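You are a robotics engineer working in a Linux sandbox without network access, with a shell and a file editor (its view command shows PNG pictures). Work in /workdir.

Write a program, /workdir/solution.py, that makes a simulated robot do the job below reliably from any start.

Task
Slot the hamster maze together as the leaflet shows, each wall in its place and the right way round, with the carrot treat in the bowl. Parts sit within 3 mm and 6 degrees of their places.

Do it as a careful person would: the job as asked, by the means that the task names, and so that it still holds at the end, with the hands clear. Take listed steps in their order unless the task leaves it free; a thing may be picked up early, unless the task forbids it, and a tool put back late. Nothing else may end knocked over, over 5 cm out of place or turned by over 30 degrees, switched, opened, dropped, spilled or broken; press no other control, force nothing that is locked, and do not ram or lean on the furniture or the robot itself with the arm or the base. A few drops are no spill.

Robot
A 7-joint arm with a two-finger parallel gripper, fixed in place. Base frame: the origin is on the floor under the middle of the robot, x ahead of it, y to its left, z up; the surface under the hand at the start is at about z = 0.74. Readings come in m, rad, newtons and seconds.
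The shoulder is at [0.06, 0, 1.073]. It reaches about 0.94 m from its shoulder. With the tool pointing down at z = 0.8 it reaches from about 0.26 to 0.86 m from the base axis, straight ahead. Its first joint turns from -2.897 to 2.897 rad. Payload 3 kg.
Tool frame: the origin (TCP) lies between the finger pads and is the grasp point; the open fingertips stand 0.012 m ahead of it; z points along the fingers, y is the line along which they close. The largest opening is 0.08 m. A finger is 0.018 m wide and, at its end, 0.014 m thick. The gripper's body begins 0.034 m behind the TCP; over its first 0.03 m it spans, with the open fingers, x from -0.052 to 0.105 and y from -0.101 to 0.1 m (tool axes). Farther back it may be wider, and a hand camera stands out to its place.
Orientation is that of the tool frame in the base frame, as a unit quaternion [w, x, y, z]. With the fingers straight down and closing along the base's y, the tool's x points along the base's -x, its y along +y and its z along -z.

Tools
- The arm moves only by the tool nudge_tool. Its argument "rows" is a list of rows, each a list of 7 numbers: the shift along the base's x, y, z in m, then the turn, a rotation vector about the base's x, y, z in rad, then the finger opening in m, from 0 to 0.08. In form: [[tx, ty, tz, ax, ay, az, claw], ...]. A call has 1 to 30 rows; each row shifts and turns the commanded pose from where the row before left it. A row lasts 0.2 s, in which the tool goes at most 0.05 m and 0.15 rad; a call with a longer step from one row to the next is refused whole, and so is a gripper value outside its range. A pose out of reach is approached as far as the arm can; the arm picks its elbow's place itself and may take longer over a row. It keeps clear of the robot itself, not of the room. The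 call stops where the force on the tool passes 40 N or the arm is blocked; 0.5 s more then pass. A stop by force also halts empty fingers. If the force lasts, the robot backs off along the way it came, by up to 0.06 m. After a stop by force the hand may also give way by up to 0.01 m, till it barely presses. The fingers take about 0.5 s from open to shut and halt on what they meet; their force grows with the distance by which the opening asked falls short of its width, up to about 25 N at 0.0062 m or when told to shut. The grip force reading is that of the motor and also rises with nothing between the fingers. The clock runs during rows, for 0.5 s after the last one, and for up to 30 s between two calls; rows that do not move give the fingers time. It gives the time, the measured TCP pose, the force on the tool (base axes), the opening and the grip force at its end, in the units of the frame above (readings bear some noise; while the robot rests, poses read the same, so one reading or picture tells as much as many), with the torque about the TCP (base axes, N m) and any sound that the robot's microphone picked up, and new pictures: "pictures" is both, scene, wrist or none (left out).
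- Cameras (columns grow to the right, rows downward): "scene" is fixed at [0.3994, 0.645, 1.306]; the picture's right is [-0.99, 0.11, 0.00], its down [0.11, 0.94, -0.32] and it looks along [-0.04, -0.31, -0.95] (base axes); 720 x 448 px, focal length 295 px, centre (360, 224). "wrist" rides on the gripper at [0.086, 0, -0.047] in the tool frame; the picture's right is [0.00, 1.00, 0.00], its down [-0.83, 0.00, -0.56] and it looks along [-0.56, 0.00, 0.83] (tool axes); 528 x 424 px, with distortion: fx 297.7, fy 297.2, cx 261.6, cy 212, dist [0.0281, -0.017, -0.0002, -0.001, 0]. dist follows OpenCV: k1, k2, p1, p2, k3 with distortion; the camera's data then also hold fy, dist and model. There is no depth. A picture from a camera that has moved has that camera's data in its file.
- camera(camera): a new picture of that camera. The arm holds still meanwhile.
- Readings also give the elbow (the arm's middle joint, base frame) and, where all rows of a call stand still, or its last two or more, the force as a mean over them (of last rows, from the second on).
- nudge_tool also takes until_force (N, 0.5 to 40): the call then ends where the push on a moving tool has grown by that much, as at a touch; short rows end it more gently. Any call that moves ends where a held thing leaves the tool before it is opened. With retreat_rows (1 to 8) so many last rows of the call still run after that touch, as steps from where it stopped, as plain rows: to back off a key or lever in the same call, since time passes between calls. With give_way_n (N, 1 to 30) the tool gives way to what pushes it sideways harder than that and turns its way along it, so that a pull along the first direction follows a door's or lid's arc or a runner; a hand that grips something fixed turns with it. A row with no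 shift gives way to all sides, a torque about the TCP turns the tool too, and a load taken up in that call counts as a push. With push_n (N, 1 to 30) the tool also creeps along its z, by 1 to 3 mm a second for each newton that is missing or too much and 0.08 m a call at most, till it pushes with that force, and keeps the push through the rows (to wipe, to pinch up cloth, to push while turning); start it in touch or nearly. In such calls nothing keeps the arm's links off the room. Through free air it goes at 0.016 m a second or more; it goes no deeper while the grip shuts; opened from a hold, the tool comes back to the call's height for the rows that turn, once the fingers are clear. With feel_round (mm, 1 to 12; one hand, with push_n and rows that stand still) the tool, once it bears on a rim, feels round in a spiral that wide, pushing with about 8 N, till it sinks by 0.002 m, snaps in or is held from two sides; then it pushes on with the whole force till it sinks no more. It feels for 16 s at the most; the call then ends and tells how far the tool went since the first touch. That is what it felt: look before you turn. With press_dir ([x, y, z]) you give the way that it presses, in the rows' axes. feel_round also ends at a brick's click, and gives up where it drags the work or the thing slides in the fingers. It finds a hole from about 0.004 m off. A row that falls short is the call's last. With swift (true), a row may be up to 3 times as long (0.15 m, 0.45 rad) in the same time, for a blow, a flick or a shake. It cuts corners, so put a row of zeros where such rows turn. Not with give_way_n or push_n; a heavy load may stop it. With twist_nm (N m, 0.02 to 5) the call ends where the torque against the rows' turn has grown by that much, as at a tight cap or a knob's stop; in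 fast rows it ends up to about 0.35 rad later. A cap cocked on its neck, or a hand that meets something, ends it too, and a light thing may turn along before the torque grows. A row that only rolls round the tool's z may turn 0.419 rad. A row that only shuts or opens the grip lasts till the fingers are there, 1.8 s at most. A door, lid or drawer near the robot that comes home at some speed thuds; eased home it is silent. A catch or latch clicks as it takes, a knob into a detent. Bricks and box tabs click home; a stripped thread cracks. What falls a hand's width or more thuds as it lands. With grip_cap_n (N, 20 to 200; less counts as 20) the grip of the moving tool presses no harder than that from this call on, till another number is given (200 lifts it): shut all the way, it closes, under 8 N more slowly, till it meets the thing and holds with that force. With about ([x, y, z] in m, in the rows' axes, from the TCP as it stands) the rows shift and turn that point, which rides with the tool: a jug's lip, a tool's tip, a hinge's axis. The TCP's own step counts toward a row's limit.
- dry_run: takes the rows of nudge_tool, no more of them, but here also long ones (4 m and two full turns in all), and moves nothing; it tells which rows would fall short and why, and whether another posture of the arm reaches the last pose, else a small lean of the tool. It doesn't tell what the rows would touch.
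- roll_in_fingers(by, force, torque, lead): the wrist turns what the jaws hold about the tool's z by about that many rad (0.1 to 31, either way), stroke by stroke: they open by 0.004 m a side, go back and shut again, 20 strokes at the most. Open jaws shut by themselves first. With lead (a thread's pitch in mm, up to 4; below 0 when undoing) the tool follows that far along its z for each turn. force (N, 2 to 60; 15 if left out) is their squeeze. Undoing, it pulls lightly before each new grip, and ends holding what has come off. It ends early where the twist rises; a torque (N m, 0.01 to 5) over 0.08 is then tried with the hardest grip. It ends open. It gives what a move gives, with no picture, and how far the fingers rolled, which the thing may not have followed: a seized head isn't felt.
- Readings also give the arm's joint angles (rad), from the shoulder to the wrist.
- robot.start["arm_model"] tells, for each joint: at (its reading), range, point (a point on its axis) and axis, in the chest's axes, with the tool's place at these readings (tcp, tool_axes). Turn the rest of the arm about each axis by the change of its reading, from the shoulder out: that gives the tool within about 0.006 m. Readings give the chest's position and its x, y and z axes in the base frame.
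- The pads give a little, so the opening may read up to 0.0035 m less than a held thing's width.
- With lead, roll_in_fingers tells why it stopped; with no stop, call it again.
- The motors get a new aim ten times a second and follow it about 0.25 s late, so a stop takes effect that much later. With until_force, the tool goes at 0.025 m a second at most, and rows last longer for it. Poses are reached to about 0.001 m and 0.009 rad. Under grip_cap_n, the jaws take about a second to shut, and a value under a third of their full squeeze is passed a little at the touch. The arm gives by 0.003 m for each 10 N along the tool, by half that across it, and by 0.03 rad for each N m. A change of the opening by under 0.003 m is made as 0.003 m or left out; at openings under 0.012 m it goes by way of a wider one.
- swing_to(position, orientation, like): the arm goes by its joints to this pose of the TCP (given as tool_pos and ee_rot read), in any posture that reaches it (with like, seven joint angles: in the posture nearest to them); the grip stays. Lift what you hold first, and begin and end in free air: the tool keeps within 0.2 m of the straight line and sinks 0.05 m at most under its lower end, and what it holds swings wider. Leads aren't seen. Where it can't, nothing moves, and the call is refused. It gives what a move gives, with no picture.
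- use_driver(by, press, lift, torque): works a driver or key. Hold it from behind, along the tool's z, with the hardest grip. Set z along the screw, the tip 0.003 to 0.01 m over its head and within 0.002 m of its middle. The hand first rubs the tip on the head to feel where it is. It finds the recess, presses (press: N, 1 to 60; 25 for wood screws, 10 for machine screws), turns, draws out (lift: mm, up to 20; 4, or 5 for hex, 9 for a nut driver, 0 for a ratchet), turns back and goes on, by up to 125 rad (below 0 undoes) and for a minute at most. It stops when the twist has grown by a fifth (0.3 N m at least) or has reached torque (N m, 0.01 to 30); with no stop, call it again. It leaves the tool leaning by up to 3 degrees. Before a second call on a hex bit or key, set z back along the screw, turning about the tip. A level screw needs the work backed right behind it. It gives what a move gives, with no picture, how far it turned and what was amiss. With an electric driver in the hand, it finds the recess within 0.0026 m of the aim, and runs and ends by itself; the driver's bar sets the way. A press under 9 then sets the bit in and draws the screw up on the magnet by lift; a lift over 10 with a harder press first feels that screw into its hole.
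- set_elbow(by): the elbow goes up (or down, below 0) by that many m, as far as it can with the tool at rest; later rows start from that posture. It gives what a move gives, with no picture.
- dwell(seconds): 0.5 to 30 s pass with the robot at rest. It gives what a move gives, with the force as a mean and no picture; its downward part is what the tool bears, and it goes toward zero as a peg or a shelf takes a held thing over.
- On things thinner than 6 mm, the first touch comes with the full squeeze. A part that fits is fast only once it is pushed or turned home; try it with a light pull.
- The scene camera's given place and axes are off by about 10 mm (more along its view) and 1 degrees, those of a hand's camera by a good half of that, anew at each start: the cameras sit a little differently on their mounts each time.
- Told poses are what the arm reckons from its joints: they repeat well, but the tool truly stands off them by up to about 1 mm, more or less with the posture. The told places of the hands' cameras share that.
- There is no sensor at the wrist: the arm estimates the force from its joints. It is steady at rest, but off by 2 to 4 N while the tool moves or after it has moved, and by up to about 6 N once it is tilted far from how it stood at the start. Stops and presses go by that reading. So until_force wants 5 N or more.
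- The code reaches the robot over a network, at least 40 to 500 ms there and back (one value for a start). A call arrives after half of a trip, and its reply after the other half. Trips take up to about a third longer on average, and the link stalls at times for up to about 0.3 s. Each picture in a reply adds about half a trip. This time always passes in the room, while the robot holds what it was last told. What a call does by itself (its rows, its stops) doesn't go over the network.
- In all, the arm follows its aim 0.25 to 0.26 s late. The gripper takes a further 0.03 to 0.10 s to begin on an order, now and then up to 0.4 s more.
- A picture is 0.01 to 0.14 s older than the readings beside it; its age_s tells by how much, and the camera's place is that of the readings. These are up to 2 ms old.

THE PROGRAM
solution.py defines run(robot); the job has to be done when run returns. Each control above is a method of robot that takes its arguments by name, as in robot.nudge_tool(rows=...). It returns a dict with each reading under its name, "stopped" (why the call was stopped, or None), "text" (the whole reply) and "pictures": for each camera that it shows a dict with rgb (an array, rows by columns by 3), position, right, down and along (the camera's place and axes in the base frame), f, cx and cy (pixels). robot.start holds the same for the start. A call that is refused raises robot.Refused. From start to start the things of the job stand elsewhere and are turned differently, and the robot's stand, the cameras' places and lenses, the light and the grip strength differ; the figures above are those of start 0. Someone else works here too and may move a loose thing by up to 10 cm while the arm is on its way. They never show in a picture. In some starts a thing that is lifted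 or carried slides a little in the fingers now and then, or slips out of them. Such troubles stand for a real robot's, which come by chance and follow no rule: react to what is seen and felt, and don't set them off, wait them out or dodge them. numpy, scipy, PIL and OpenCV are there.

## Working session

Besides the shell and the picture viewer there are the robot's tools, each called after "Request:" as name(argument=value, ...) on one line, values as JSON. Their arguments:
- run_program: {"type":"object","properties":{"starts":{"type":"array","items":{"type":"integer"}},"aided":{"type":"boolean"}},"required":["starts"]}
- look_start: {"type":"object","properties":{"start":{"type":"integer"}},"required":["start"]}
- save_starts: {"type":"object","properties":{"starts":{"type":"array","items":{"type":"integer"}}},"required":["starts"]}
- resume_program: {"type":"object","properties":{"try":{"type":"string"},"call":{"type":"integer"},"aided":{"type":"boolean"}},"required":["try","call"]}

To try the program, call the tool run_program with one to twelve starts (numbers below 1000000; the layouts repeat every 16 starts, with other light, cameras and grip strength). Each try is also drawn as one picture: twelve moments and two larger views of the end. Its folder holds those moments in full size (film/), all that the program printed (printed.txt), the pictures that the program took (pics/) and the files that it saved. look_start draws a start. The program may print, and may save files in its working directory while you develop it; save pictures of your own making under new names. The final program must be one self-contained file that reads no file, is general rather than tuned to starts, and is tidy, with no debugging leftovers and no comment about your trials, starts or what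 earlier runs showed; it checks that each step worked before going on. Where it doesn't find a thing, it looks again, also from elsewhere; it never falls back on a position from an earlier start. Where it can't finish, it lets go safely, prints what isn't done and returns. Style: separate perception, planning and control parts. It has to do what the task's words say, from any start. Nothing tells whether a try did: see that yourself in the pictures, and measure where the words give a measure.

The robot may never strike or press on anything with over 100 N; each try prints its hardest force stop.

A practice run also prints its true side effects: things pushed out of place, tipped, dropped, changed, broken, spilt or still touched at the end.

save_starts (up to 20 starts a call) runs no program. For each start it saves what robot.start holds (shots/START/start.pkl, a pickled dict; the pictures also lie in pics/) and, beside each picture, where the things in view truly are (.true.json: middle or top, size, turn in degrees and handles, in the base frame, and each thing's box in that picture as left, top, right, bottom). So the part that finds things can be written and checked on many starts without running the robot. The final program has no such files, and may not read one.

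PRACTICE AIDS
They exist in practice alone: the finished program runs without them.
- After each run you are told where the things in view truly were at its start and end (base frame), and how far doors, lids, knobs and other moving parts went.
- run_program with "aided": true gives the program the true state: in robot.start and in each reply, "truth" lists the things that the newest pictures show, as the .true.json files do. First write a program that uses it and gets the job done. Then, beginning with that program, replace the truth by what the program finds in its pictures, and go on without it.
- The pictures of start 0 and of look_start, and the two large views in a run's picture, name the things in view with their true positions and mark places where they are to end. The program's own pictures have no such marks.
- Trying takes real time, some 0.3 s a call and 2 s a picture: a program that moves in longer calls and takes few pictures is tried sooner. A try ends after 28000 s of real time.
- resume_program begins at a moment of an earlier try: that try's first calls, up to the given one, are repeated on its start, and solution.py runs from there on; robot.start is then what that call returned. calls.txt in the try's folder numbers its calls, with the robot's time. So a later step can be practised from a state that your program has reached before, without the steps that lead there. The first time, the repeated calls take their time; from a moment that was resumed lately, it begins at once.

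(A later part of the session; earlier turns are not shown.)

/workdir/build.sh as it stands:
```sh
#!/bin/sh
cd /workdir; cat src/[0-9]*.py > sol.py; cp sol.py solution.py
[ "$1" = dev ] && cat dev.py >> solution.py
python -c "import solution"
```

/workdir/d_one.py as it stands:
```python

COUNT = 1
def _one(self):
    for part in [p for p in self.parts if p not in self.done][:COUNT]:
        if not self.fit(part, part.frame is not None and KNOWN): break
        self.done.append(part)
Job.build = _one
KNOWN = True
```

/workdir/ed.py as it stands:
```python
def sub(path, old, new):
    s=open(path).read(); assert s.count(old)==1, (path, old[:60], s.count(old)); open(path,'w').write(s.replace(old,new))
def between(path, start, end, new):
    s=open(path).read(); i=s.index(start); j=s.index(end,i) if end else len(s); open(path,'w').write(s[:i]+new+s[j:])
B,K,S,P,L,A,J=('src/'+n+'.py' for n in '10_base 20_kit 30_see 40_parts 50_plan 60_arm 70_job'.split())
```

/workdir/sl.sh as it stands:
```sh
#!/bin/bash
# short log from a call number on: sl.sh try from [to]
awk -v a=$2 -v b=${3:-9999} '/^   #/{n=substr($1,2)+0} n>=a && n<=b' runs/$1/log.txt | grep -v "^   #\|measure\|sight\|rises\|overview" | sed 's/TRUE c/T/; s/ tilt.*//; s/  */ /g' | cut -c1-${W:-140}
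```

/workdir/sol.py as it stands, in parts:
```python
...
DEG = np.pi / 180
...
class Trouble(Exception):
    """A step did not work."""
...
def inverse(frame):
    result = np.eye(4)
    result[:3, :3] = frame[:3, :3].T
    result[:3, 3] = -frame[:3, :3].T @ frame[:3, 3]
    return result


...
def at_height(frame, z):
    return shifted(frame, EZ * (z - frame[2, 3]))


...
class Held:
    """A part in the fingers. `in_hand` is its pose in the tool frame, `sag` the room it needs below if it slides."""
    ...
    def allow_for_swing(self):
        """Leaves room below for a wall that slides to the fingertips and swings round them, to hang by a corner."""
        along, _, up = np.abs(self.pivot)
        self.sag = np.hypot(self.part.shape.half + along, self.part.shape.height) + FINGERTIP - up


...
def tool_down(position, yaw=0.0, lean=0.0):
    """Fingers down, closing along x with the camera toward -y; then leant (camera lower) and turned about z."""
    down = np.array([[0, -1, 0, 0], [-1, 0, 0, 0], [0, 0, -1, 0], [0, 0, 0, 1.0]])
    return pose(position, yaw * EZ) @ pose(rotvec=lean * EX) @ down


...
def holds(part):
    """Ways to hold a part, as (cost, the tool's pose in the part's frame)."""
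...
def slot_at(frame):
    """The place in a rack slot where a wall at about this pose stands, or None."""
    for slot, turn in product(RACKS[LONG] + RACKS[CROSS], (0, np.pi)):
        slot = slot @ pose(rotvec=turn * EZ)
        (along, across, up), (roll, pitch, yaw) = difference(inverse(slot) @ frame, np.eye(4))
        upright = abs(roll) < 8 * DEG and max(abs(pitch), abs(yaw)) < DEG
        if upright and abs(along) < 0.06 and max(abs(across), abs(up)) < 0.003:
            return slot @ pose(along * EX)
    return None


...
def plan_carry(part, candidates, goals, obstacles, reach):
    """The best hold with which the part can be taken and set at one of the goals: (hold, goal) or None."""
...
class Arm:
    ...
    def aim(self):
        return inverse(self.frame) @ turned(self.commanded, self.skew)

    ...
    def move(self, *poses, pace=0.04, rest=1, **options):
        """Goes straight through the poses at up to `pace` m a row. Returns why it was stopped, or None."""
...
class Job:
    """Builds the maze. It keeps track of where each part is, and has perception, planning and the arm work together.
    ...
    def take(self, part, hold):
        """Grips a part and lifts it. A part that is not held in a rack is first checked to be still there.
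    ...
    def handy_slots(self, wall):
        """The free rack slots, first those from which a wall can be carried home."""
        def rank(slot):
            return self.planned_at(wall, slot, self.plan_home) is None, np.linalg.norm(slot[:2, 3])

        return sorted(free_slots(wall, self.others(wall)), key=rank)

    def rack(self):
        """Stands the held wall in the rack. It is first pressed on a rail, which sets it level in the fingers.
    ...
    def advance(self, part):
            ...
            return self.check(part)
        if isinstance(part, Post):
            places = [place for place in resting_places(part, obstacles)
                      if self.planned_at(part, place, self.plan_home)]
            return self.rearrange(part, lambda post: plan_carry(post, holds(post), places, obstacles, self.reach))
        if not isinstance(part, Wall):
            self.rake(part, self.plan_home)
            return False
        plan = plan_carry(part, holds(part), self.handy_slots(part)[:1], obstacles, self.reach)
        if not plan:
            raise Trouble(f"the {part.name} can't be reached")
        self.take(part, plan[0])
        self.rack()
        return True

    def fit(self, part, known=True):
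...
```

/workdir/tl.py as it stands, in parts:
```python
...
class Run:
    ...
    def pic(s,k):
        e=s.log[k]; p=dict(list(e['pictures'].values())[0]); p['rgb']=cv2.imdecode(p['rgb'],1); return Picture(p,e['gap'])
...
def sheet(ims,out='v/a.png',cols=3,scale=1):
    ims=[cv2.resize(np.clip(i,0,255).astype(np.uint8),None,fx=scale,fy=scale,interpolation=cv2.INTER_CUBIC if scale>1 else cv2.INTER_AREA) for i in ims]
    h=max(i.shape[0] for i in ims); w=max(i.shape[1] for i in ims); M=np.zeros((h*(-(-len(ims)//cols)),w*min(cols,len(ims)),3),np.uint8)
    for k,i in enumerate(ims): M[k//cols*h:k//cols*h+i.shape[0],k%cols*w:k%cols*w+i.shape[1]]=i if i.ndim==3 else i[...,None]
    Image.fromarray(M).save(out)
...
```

```bash
cd /workdir; sed -n 1,16p runs/073_start244/log.txt | sed 's/  */ /g; s/nudge //' | cut -c1-150; W=110 ./sl.sh 073_start244 252 610 | grep -v locate | head -50; python - <<'E'
from tl import *
r=Run('073_start244')
sheet([r.pic(k).rgb for k in (0,1,2,3,4,5)],cols=3,scale=.75)
E
```

```text
== red cross wall (call 242)
 #243 t412 at[207.1 -79.5 300.6] off[0.3 0.1 0. ] [-0.2 -0.4 0.3] F[-2.5 0.4 -2.5] gap 12.9 q3 0.54 w-0.2,1.6 
 #245 t415 at[ 30.4 10.7 309. ] off[0.4 0.2 0.4] [-0.2 0.1 0.1] F[-0.7 -2.5 -3.6] gap 12.9 q3 0.44 w-0.6,1.8 
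 overview pics 0 1
 take c[320. 16. 19.] yaw 90.0 roll 0.0 pitch -0.0 hold [-60. 0. 50.] lean 10 
 #247 t431 at[320.9 -44.2 76.1] off[ 0.9 -0.2 0.1] [-0.4 -0.2 -0.1] F[-2.8 -1.7 -3.9] gap 24.1 q3 0.51 w-0.4,1.0 
 #248 t434 at[320.2 -43.8 34.3] off[0.2 0.1 0.3] [-0.4 -0.2 -0.1] F[-0.9 0.1 0.1] gap 24.1 q3 0.49 w-0.4,0.9 
 #249 t435 at[320.2 -43.8 34.4] off[0.2 0.1 0.4] [0.1 0.1 0. ] F[-1.6 -0.3 -1.1] gap 3.8 q3 0.49 w-0.4,0.9 
 #251 t436 at[320.2 -44.2 49. ] off[ 0.2 -0.3 -0. ] [-0.1 0.1 0. ] F[-1. -0.1 -3.9] gap 3.8 q3 0.50 w-0.4,0.9 
 rack
 #252 t444 at[320.9 -43.9 250.4] off[141.1 0.1 53. ] [ 0. -0. -0.1] F[-1.3 -0.7 -4.9] gap 0.0 q3 0.57 w-0.4,1.2 row 7: the held thing left the tool; t
>> red cross wall: it slipped out of the fingers
 #253 t445 at[320.7 -43.7 250.1] off[-0.2 0.2 -0.3] [-0.1 0.1 0.2] F[-2.3 -0.8 -4.3] gap 19.9 q3 0.57 w-0.4,1.3 
 #254 t446 at[320.7 -43.7 250.2] off[-0.2 0.2 -0.2] [-0.1 0.1 0.2] F[-2.3 -0.8 -4.3] gap 19.9 q3 0.57 w-0.4,1.3 
 #255 t448 at[206.3 -79.8 300.6] off[-0.4 -0.2 0. ] [-0.1 -0.1 0.2] F[ 1.4 1. -2.3] gap 19.9 q3 0.62 w-0.2,1.7 
 #257 t451 at[ 29.8 10.4 308.7] off[-0.1 -0.1 0.1] [-0.1 0.2 -0.2] F[-0.7 -0.8 -1.8] gap 19.9 q3 0.47 w-0.6,1.8 
>> red cross wall: it slipped out of the fingers
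 in slot pic4 [320. -13.8 -16. ] 0.33
 in slot pic4 [320. 16. -16.] 0.65
 search pic4 c[319.2 -74.6 16.3] yaw 91.2 roll 4.0 pitch -1.0
 found pic8 c[320.3 -73.8 22.8] yaw -90.0 roll -0.5 pitch -0.0 
 pinch c[320.3 -73.8 22.8] yaw -90.0 roll -0.5 pitch -0.0 hold[90. 0. 50.] roll 1
 rack
 in slot pic16 [320. 16.6 -16. ] 0.69
>> red cross wall: the red cross wall can't be reached
 search pic18 c[ 82. -10.2 -14.5] yaw -106.0 roll -84.2 pitch -1.0
 found pic22 c[320.2 16.4 22.5] yaw -90.0 roll -0.4 pitch 0.3 
 right c[320.2 16.4 22.5] yaw -90.0 roll -0.4 pitch 0.3 tool [ 313.3 -107.8 49.1] [180. -0. 0.] to [ 312.8 -10
 search pic24 c[319.5 26.1 3.5] yaw -89.7 roll 3.7 pitch 1.0
 found pic28 c[320.1 26.7 23. ] yaw -90.0 roll -0.2 pitch -0.0 
 right c[320.1 26.7 23. ] yaw -90.0 roll -0.2 pitch -0.0 tool [313.1 -97.3 50.1] [180. -0. 0.] to [312.9 -97.3
 search pic30 c[318.2 44.7 17.1] yaw 88.7 roll -7.8 pitch 3.2
 found pic34 c[320.3 43.2 23. ] yaw 90.0 roll 0.4 pitch 0.1 
 right c[320.3 43.2 23. ] yaw 90.0 roll 0.4 pitch 0.1 tool [313.3 -80.8 50.1] [180. -0.1 0. ] to [312.9 -80.8 
 search pic36 c[317.6 51.5 19.3] yaw 89.5 roll -7.9 pitch 1.5
 in slot pic43 [320. 52.2 -16. ] 0.67
 found pic43 c[320. 52.2 19. ] yaw -90.0 roll 0.0 pitch -0.0 
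>> red cross wall: the red cross wall can't be reached
 search pic45 c[318.6 52.7 16.4] yaw -90.0 roll 7.9 pitch 1.3
 found pic49 c[320.2 51.9 22.2] yaw 90.0 roll 0.6 pitch -0.3 
 right c[320.2 51.9 22.2] yaw 90.0 roll 0.6 pitch -0.3 tool [313.4 -72.2 48.7] [180. -0. 0.] to [312.8 -72.2 4
 search pic51 c[316. 57.4 12.8] yaw -90.0 roll -18.1 pitch -0.0
 found pic55 c[320.2 59.5 22.2] yaw 89.9 roll 0.4 pitch -0.4 
 right c[320.2 59.5 22.2] yaw 89.9 roll 0.4 pitch -0.4 tool [313.2 -64.7 48.6] [180. -0.1 0. ] to [312.8 -64.7
 search pic57 c[319.2 62.5 22. ] yaw 90.5 roll 4.5 pitch -1.7
 found pic61 c[320. 64.6 22.9] yaw -90.0 roll -0.1 pitch 0.1 
 right c[320. 64.6 22.9] yaw -90.0 roll -0.1 pitch 0.1 tool [309.9 -53.4 49.4] [ 0.1 165. -0. ] to [309.7 -53.
 search pic63 c[321. 77.4 20.7] yaw 90.9 roll 2.7 pitch -1.9
 found pic67 c[320. 78.1 23.3] yaw -90.1 roll -0.1 pitch -0.1 
 pinch c[320. 78.1 23.3] yaw -90.1 roll -0.1 pitch -0.1 hold[90. 0. 50.] roll 15
 rack
 in slot pic75 [320. 16.9 -16. ] 0.62
>> red cross wall: the red cross wall can't be reached
 search pic77 c[320. 14.6 22. ] yaw -89.3 roll -6.6 pitch 2.1
 found pic81 c[320.4 16.8 22.1] yaw 89.9 roll 1.0 pitch -0.2 
 right c[320.4 16.8 22.1] yaw 89.9 roll 1.0 pitch -0.2 tool [ 313.7 -107.3 48.7] [180. -0.1 0. ] to [ 312.7 -1
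 search pic83 c[318.2 24.5 17.7] yaw -91.3 roll 8.9 pitch -2.7
 found pic87 c[320.2 24.4 22.7] yaw 89.9 roll 0.4 pitch -0.2 
 right c[320.2 24.4 22.7] yaw 89.9 roll 0.4 pitch -0.2 tool [313.2 -99.7 49.2] [180. -0.1 0. ] to [312.8 -99.7
 search pic89 c[317.8 36.8 18.5] yaw 89.3 roll -8.1 pitch 1.2
 found pic93 c[320.3 36.9 22.2] yaw -90.0 roll -0.5 pitch 0.3 
 right c[320.3 36.9 22.2] yaw -90.0 roll -0.5 pitch 0.3 tool [313.5 -87.3 48.6] [180. -0. 0.] to [312.9 -87.3 
 search pic95 c[317.3 42.3 17.7] yaw 90.2 roll -6.9 pitch -0.2
 found pic99 c[320.2 44.4 22.6] yaw -90.0 roll -0.5 pitch 0.1 
 right c[320.2 44.4 22.6] yaw -90.0 roll -0.5 pitch 0.1 tool [313.3 -79.6 49.4] [180. -0.1 0. ] to [312.8 -79.
 search pic101 c[321.1 55.1 22.1] yaw 90.8 roll 0.8 pitch -1.4
```

View /workdir/v/a.png

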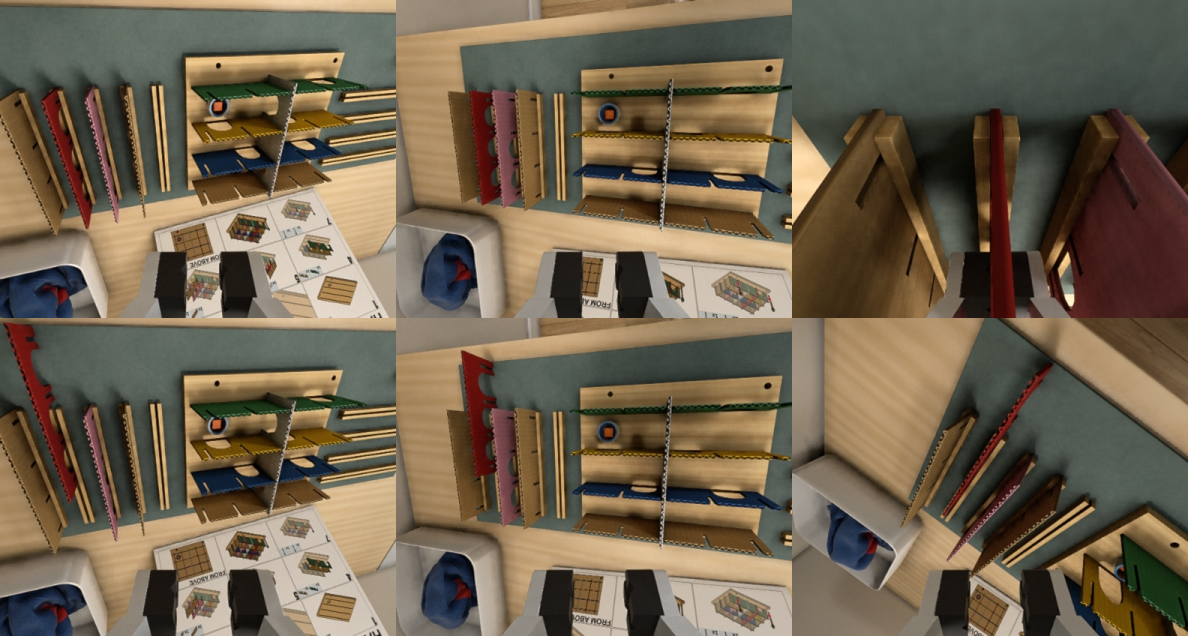

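```bash
cd /workdir && awk '/^   #/{n=substr($1,2)+0} n>=274 && n<=284' runs/073_start244/log.txt | sed 's/  */ /g; s/nudge //; s/ q3.*w[-0-9.,]* / /' | cut -c1-110 | head -14; python - <<'E'
from ed import *
sub(L,"        if upright and abs(along) < 0.06 and max(abs(across), abs(up)) < 0.003:","        if upright and abs(along) < 0.06 and abs(across) < 0.003 and abs(up) < 0.006:")
sub(J,'''        plan = plan_carry(part, holds(part), self.handy_slots(part)[:1], obstacles, self.reach)
        if not plan:
            raise Trouble(f"the {part.name} can't be reached")
        self.take(part, plan[0])
        self.rack()
        return True
''','''        for slot in self.handy_slots(part):
            if plan := plan_carry(part, holds(part), [slot], obstacles, self.reach):
                self.take(part, plan[0])
                self.rack()
                return True
        raise Trouble(f"the {part.name} can't be reached")
''')
E
python mkres.py 072_start244 242 d_one.py; python lint.py 120
```

```text
 #274 t555 at[325.7 -74.4 98. ] off[ 0.5 -0.4 -0. ] [ 0.2 0.1 -0.2] F[-0.6 -1.1 -0.3] gap 3.8 
 #275 t558 at[326.3 -73.6 52. ] off[ 1.1 0.4 16. ] [ 0.2 0.2 -0.1] F[-0.7 -1.1 -1. ] gap 3.8 TOUCH
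 #276 t561 at[326.7 -73.6 52. ] off[ 0.4 0. -0. ] [ 0.1 -0.1 -0.2] F[-3.1 -1.4 10.2] gap 3.8 
 #278 t562 at[325.7 -74.3 52.1] off[-1.1 -0.6 -3.9] [-0.1 0.1 0.2] F[-1.1 0.7 -2.7] gap 3.8 
 sight c[325.5 15. 33.1] yaw -90.0 roll -0.1 pitch -0.1 
 #280 t564 at[320.7 -73.4 55.8] off[-0.6 -0.6 -4. ] [-0.2 0.2 -0. ] F[ 0. -2.1 -3.1] gap 3.8 
 sight c[320.5 15.9 36.9] yaw -90.1 roll -0.1 pitch -0.1 
 #282 t565 at[320.5 -73.4 55.7] off[-0.2 -0.7 -4. ] [-0.2 -0.1 0.1] F[ 0.1 -1.5 -4.2] gap 3.8 
 sight c[320.5 16. 37.2] yaw -90.1 roll 0.3 pitch 0.1 
 #284 t566 at[320. -73.3 55.9] off[-0.4 -0.7 -3.7] [-0.1 -0.1 0.3] F[-0.4 -1.1 -2.2] gap 3.8 
before [79, 80]
072_start244 [1, 1, 1, 1, 1, 1, 1, 0, 0, 0, 0, 0, 0]
unused run
local likeliest {'row'}
local measure {'view'}
long []
```

Request:
resume_program(try="072_start244", call=242)

```text
start 244: the program ran to its end; ended at 649 s after 91 calls; force stops 0; side effects: none; picture: runs/074_start244/film.png
truly, at the start (base frame, m): green long wall middle [0.459, 0.496, 0.79], turned -45.0 degrees; yellow long wall middle [0.53, 0.566, 0.79], turned -45.0 degrees; blue long wall middle [0.424, 0.46, 0.79], turned -45.0 degrees; brown long wall middle [0.494, 0.531, 0.79], turned -45.0 degrees; brown cross wall middle [0.839, 0.122, 0.784], turned -45.0 degrees; red cross wall middle [0.903, 0.059, 0.784], turned -45.0 degrees; white cross wall middle [0.808, 0.154, 0.784], turned -45.0 degrees; pink cross wall middle [0.871, 0.091, 0.784], turned -45.0 degrees; brown cross wall middle [0.935, 0.027, 0.784], turned -45.0 degrees; green marker post middle [0.334, 0.451, 0.809], turned -45.0 degrees; red marker post middle [0.376, 0.409, 0.809], turned -45.0 degrees; treat bowl middle [0.453, 0.305, 0.762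], turned -140.0 degrees; carrot treat middle [0.733, 0.112, 0.756], turned -51.0 degrees
truly, at the end (base frame, m): green long wall middle [0.609, 0.218, 0.794], turned -45.0 degrees; yellow long wall middle [0.652, 0.26, 0.794], turned -45.0 degrees; blue long wall middle [0.695, 0.303, 0.794], turned -45.0 degrees; brown long wall middle [0.737, 0.345, 0.794], turned -45.0 degrees; brown cross wall middle [0.839, 0.122, 0.784], turned -45.0 degrees; red cross wall middle [0.631, 0.324, 0.8], turned -45.0 degrees; white cross wall middle [0.674, 0.282, 0.8], turned -45.0 degrees; pink cross wall middle [0.871, 0.091, 0.784], turned -45.0 degrees; brown cross wall middle [0.935, 0.027, 0.784], turned -45.0 degrees; green marker post middle [0.334, 0.451, 0.809], turned -45.0 degrees; red marker post middle [0.376, 0.409, 0.809], turned -45.0 degrees; treat bowl middle [0.695, 0.174, 0.766], turned -79.0 degrees; carrot treat middle [0.695, 0.176, 0.765], turned -45.0 degrees; maze floor middle [0.666, 0.274, 0.757], turned -45.0 degrees; hamster maze work board middle [0.641, 0.278, 0.752], turned -45.0 degrees; leaflet middle [0.888, 0.497, 0.873], turned -40.0 degrees
#252 red cross wall: it slipped out of the fingers
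#333 Not in place: brown cross wall, pink cross wall, brown cross wall, red post, green post.
calls [91] pics 28 real 328
```

```bash
cd /workdir; grep "^== " runs/072_start240/log.txt | sed -n 7,9p; cat > d_hang.py <<'E'

_LEANS = [0, -20, -20]
_take0 = Job.take
_seen = set()
def _take(self, part, hold):
    if part in _seen or not isinstance(part, Wall): return _take0(self, part, hold)
    lean = _LEANS[len(_seen)] * DEG; _seen.add(part)
    _take0(self, part, tool_down((-0.088, 0, 0.063), -90 * DEG, 40 * DEG))
    arm = self.arm
    arm.move(at_height(arm.aim, 0.27))
    believed = tool_down((-0.06, 0, 0.05), -90 * DEG, lean)
    goal = part.frame @ believed; goal[:3, 3] = arm.aim[:3, 3]
    arm.move(goal)
    self.held = Held(part, inverse(believed)); self.held.allow_for_swing()
    raise Trouble("HARNESS: hanging")
Job.take = _take
COUNT = 3
E
n=$(grep "^== white" runs/072_start240/log.txt | sed 's/.*call //; s/)//'); python mkres.py 072_start240 $n d_one.py d_hang.py; echo $n
```

```text
== white cross wall (call 163)
== red cross wall (call 188)
== brown cross wall (call 207)
before [51, 52]
072_start240 [1, 1, 1, 1, 1, 1, 0, 0, 0, 0, 0, 0, 0]
163
```

Request:
resume_program(try="072_start240", call=163)

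```text
start 240: the program ran to its end; ended at 1028 s after 291 calls; force stops 0; side effects: none; picture: runs/075_start240/film.png
truly, at the start (base frame, m): green long wall middle [0.317, 0.566, 0.79], turned -45.0 degrees; yellow long wall middle [0.388, 0.637, 0.79], turned -45.0 degrees; blue long wall middle [0.282, 0.531, 0.79], turned -45.0 degrees; brown long wall middle [0.353, 0.602, 0.79], turned -45.0 degrees; brown cross wall middle [0.698, 0.193, 0.784], turned -45.0 degrees; red cross wall middle [0.762, 0.129, 0.784], turned -45.0 degrees; white cross wall middle [0.666, 0.225, 0.784], turned -45.0 degrees; pink cross wall middle [0.73, 0.161, 0.784], turned -45.0 degrees; brown cross wall middle [0.793, 0.098, 0.784], turned -45.0 degrees; green marker post middle [0.192, 0.522, 0.809], turned -45.0 degrees; red marker post middle [0.235, 0.479, 0.809], turned -45.0 degrees; treat bowl middle [0.281, 0.344, 0.762], turned 171.0 degrees; carrot treat middle [0.507, 0.158, 0.756], turned -131.0 degrees; hamster maze work board middle [0.5, 0.349, 0.752], turned -45.0 degrees; maze floor middle [0.524, 0.344, 0.757], turned -45.0 degrees
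truly, at the end (base frame, m): green long wall middle [0.469, 0.289, 0.794], turned -45.0 degrees; yellow long wall middle [0.512, 0.331, 0.794], turned -45.0 degrees; blue long wall middle [0.554, 0.374, 0.794], turned -45.0 degrees; brown long wall middle [0.596, 0.416, 0.794], turned -45.0 degrees; brown cross wall middle [0.447, 0.438, 0.8], turned -45.0 degrees; red cross wall middle [0.49, 0.395, 0.8], turned -45.0 degrees; white cross wall middle [0.533, 0.353, 0.8], turned -45.0 degrees; pink cross wall middle [0.73, 0.161, 0.784], turned -45.0 degrees; brown cross wall middle [0.793, 0.098, 0.784], turned -45.0 degrees; green marker post middle [0.192, 0.522, 0.809], turned -45.0 degrees; red marker post middle [0.235, 0.479, 0.809], turned -45.0 degrees; treat bowl middle [0.553, 0.246, 0.766], turned 156.0 degrees; carrot treat middle [0.552, 0.247, 0.765], turned -132.0 degrees; maze floor middle [0.524, 0.344, 0.757], turned -45.0 degrees; hamster maze work board middle [0.5, 0.349, 0.752], turned -45.0 degrees; leaflet middle [0.764, 0.547, 0.873], turned -47.0 degrees
#175 white cross wall: HARNESS: hanging
#191 white cross wall: it hung by a corner, and was left to tip into its slot
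#245 red cross wall: HARNESS: hanging
#260 red cross wall: it hung by a corner, and was left to tip into its slot
#342 brown cross wall: HARNESS: hanging
#381 brown cross wall: it hung by a corner, and was left to tip into its slot
#454 Not in place: pink cross wall, brown cross wall, red post, green post.
calls [73, 98, 120] pics 99 real 1459
```

```bash
cd /workdir; W=100 ./sl.sh 075_start240 163 460 | grep -v "locate\|search\|in slot\|confirm" | head -48; grep -c TOUCH runs/075_start240/log.txt
```

```text
 take c[185. 16.1 19. ] yaw 90.0 roll 0.0 pitch -0.0 hold [-88. 0. 63.] lean 40 
>> white cross wall: HARNESS: hanging
 rack
>> white cross wall: it hung by a corner, and was left to tip into its slot
 found pic16 c[185. -42. 19.] yaw -90.0 roll 0.0 pitch -0.0 
 take c[185. -42. 19.] yaw -90.0 roll 0.0 pitch -0.0 hold [ 5. 0. 50.] lean -0 
== red cross wall (call 236)
 take c[320. 16.1 19. ] yaw 90.0 roll 0.0 pitch -0.0 hold [-88. 0. 63.] lean 40 
>> red cross wall: HARNESS: hanging
 rack
>> red cross wall: it hung by a corner, and was left to tip into its slot
 found pic40 c[ 319.8 -109.4 24.3] yaw -90.1 roll 0.1 pitch 0.3 
 pinch c[ 319.8 -109.4 24.3] yaw -90.1 roll 0.1 pitch 0.3 hold[-30. 0. 50.] roll 0
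 rack
 take c[320. 15.9 19. ] yaw -90.0 roll 0.0 pitch -0.0 hold [ 0. 0. 50.] lean -0 
== brown cross wall (call 334)
 take c[230. 16. 19.] yaw 90.0 roll 0.0 pitch -0.0 hold [-88. 0. 63.] lean 40 
>> brown cross wall: HARNESS: hanging
 rack
>> brown cross wall: it hung by a corner, and was left to tip into its slot
 found pic82 c[ 319.5 -110.4 20.9] yaw 90.1 roll -0.8 pitch 0.1 
 pinch c[ 319.5 -110.4 20.9] yaw 90.1 roll -0.8 pitch 0.1 hold[ 0. 0. 50.] roll 1
 rack
 take c[320. 17.2 19. ] yaw 90.0 roll 0.0 pitch -0.0 hold [ 0. 0. 50.] lean -0 
>> Not in place: pink cross wall, brown cross wall, red post, green post.
16
```

```bash
cd /workdir && python - <<'E'
from ed import *
sub(L,"abs(up) < 0.006:","abs(up) < 0.008:")
E
./build.sh dev && python lint.py 120 && cp -r src old/src_ctx18b
```

```text
unused run
local likeliest {'row'}
local measure {'view'}
long []
```

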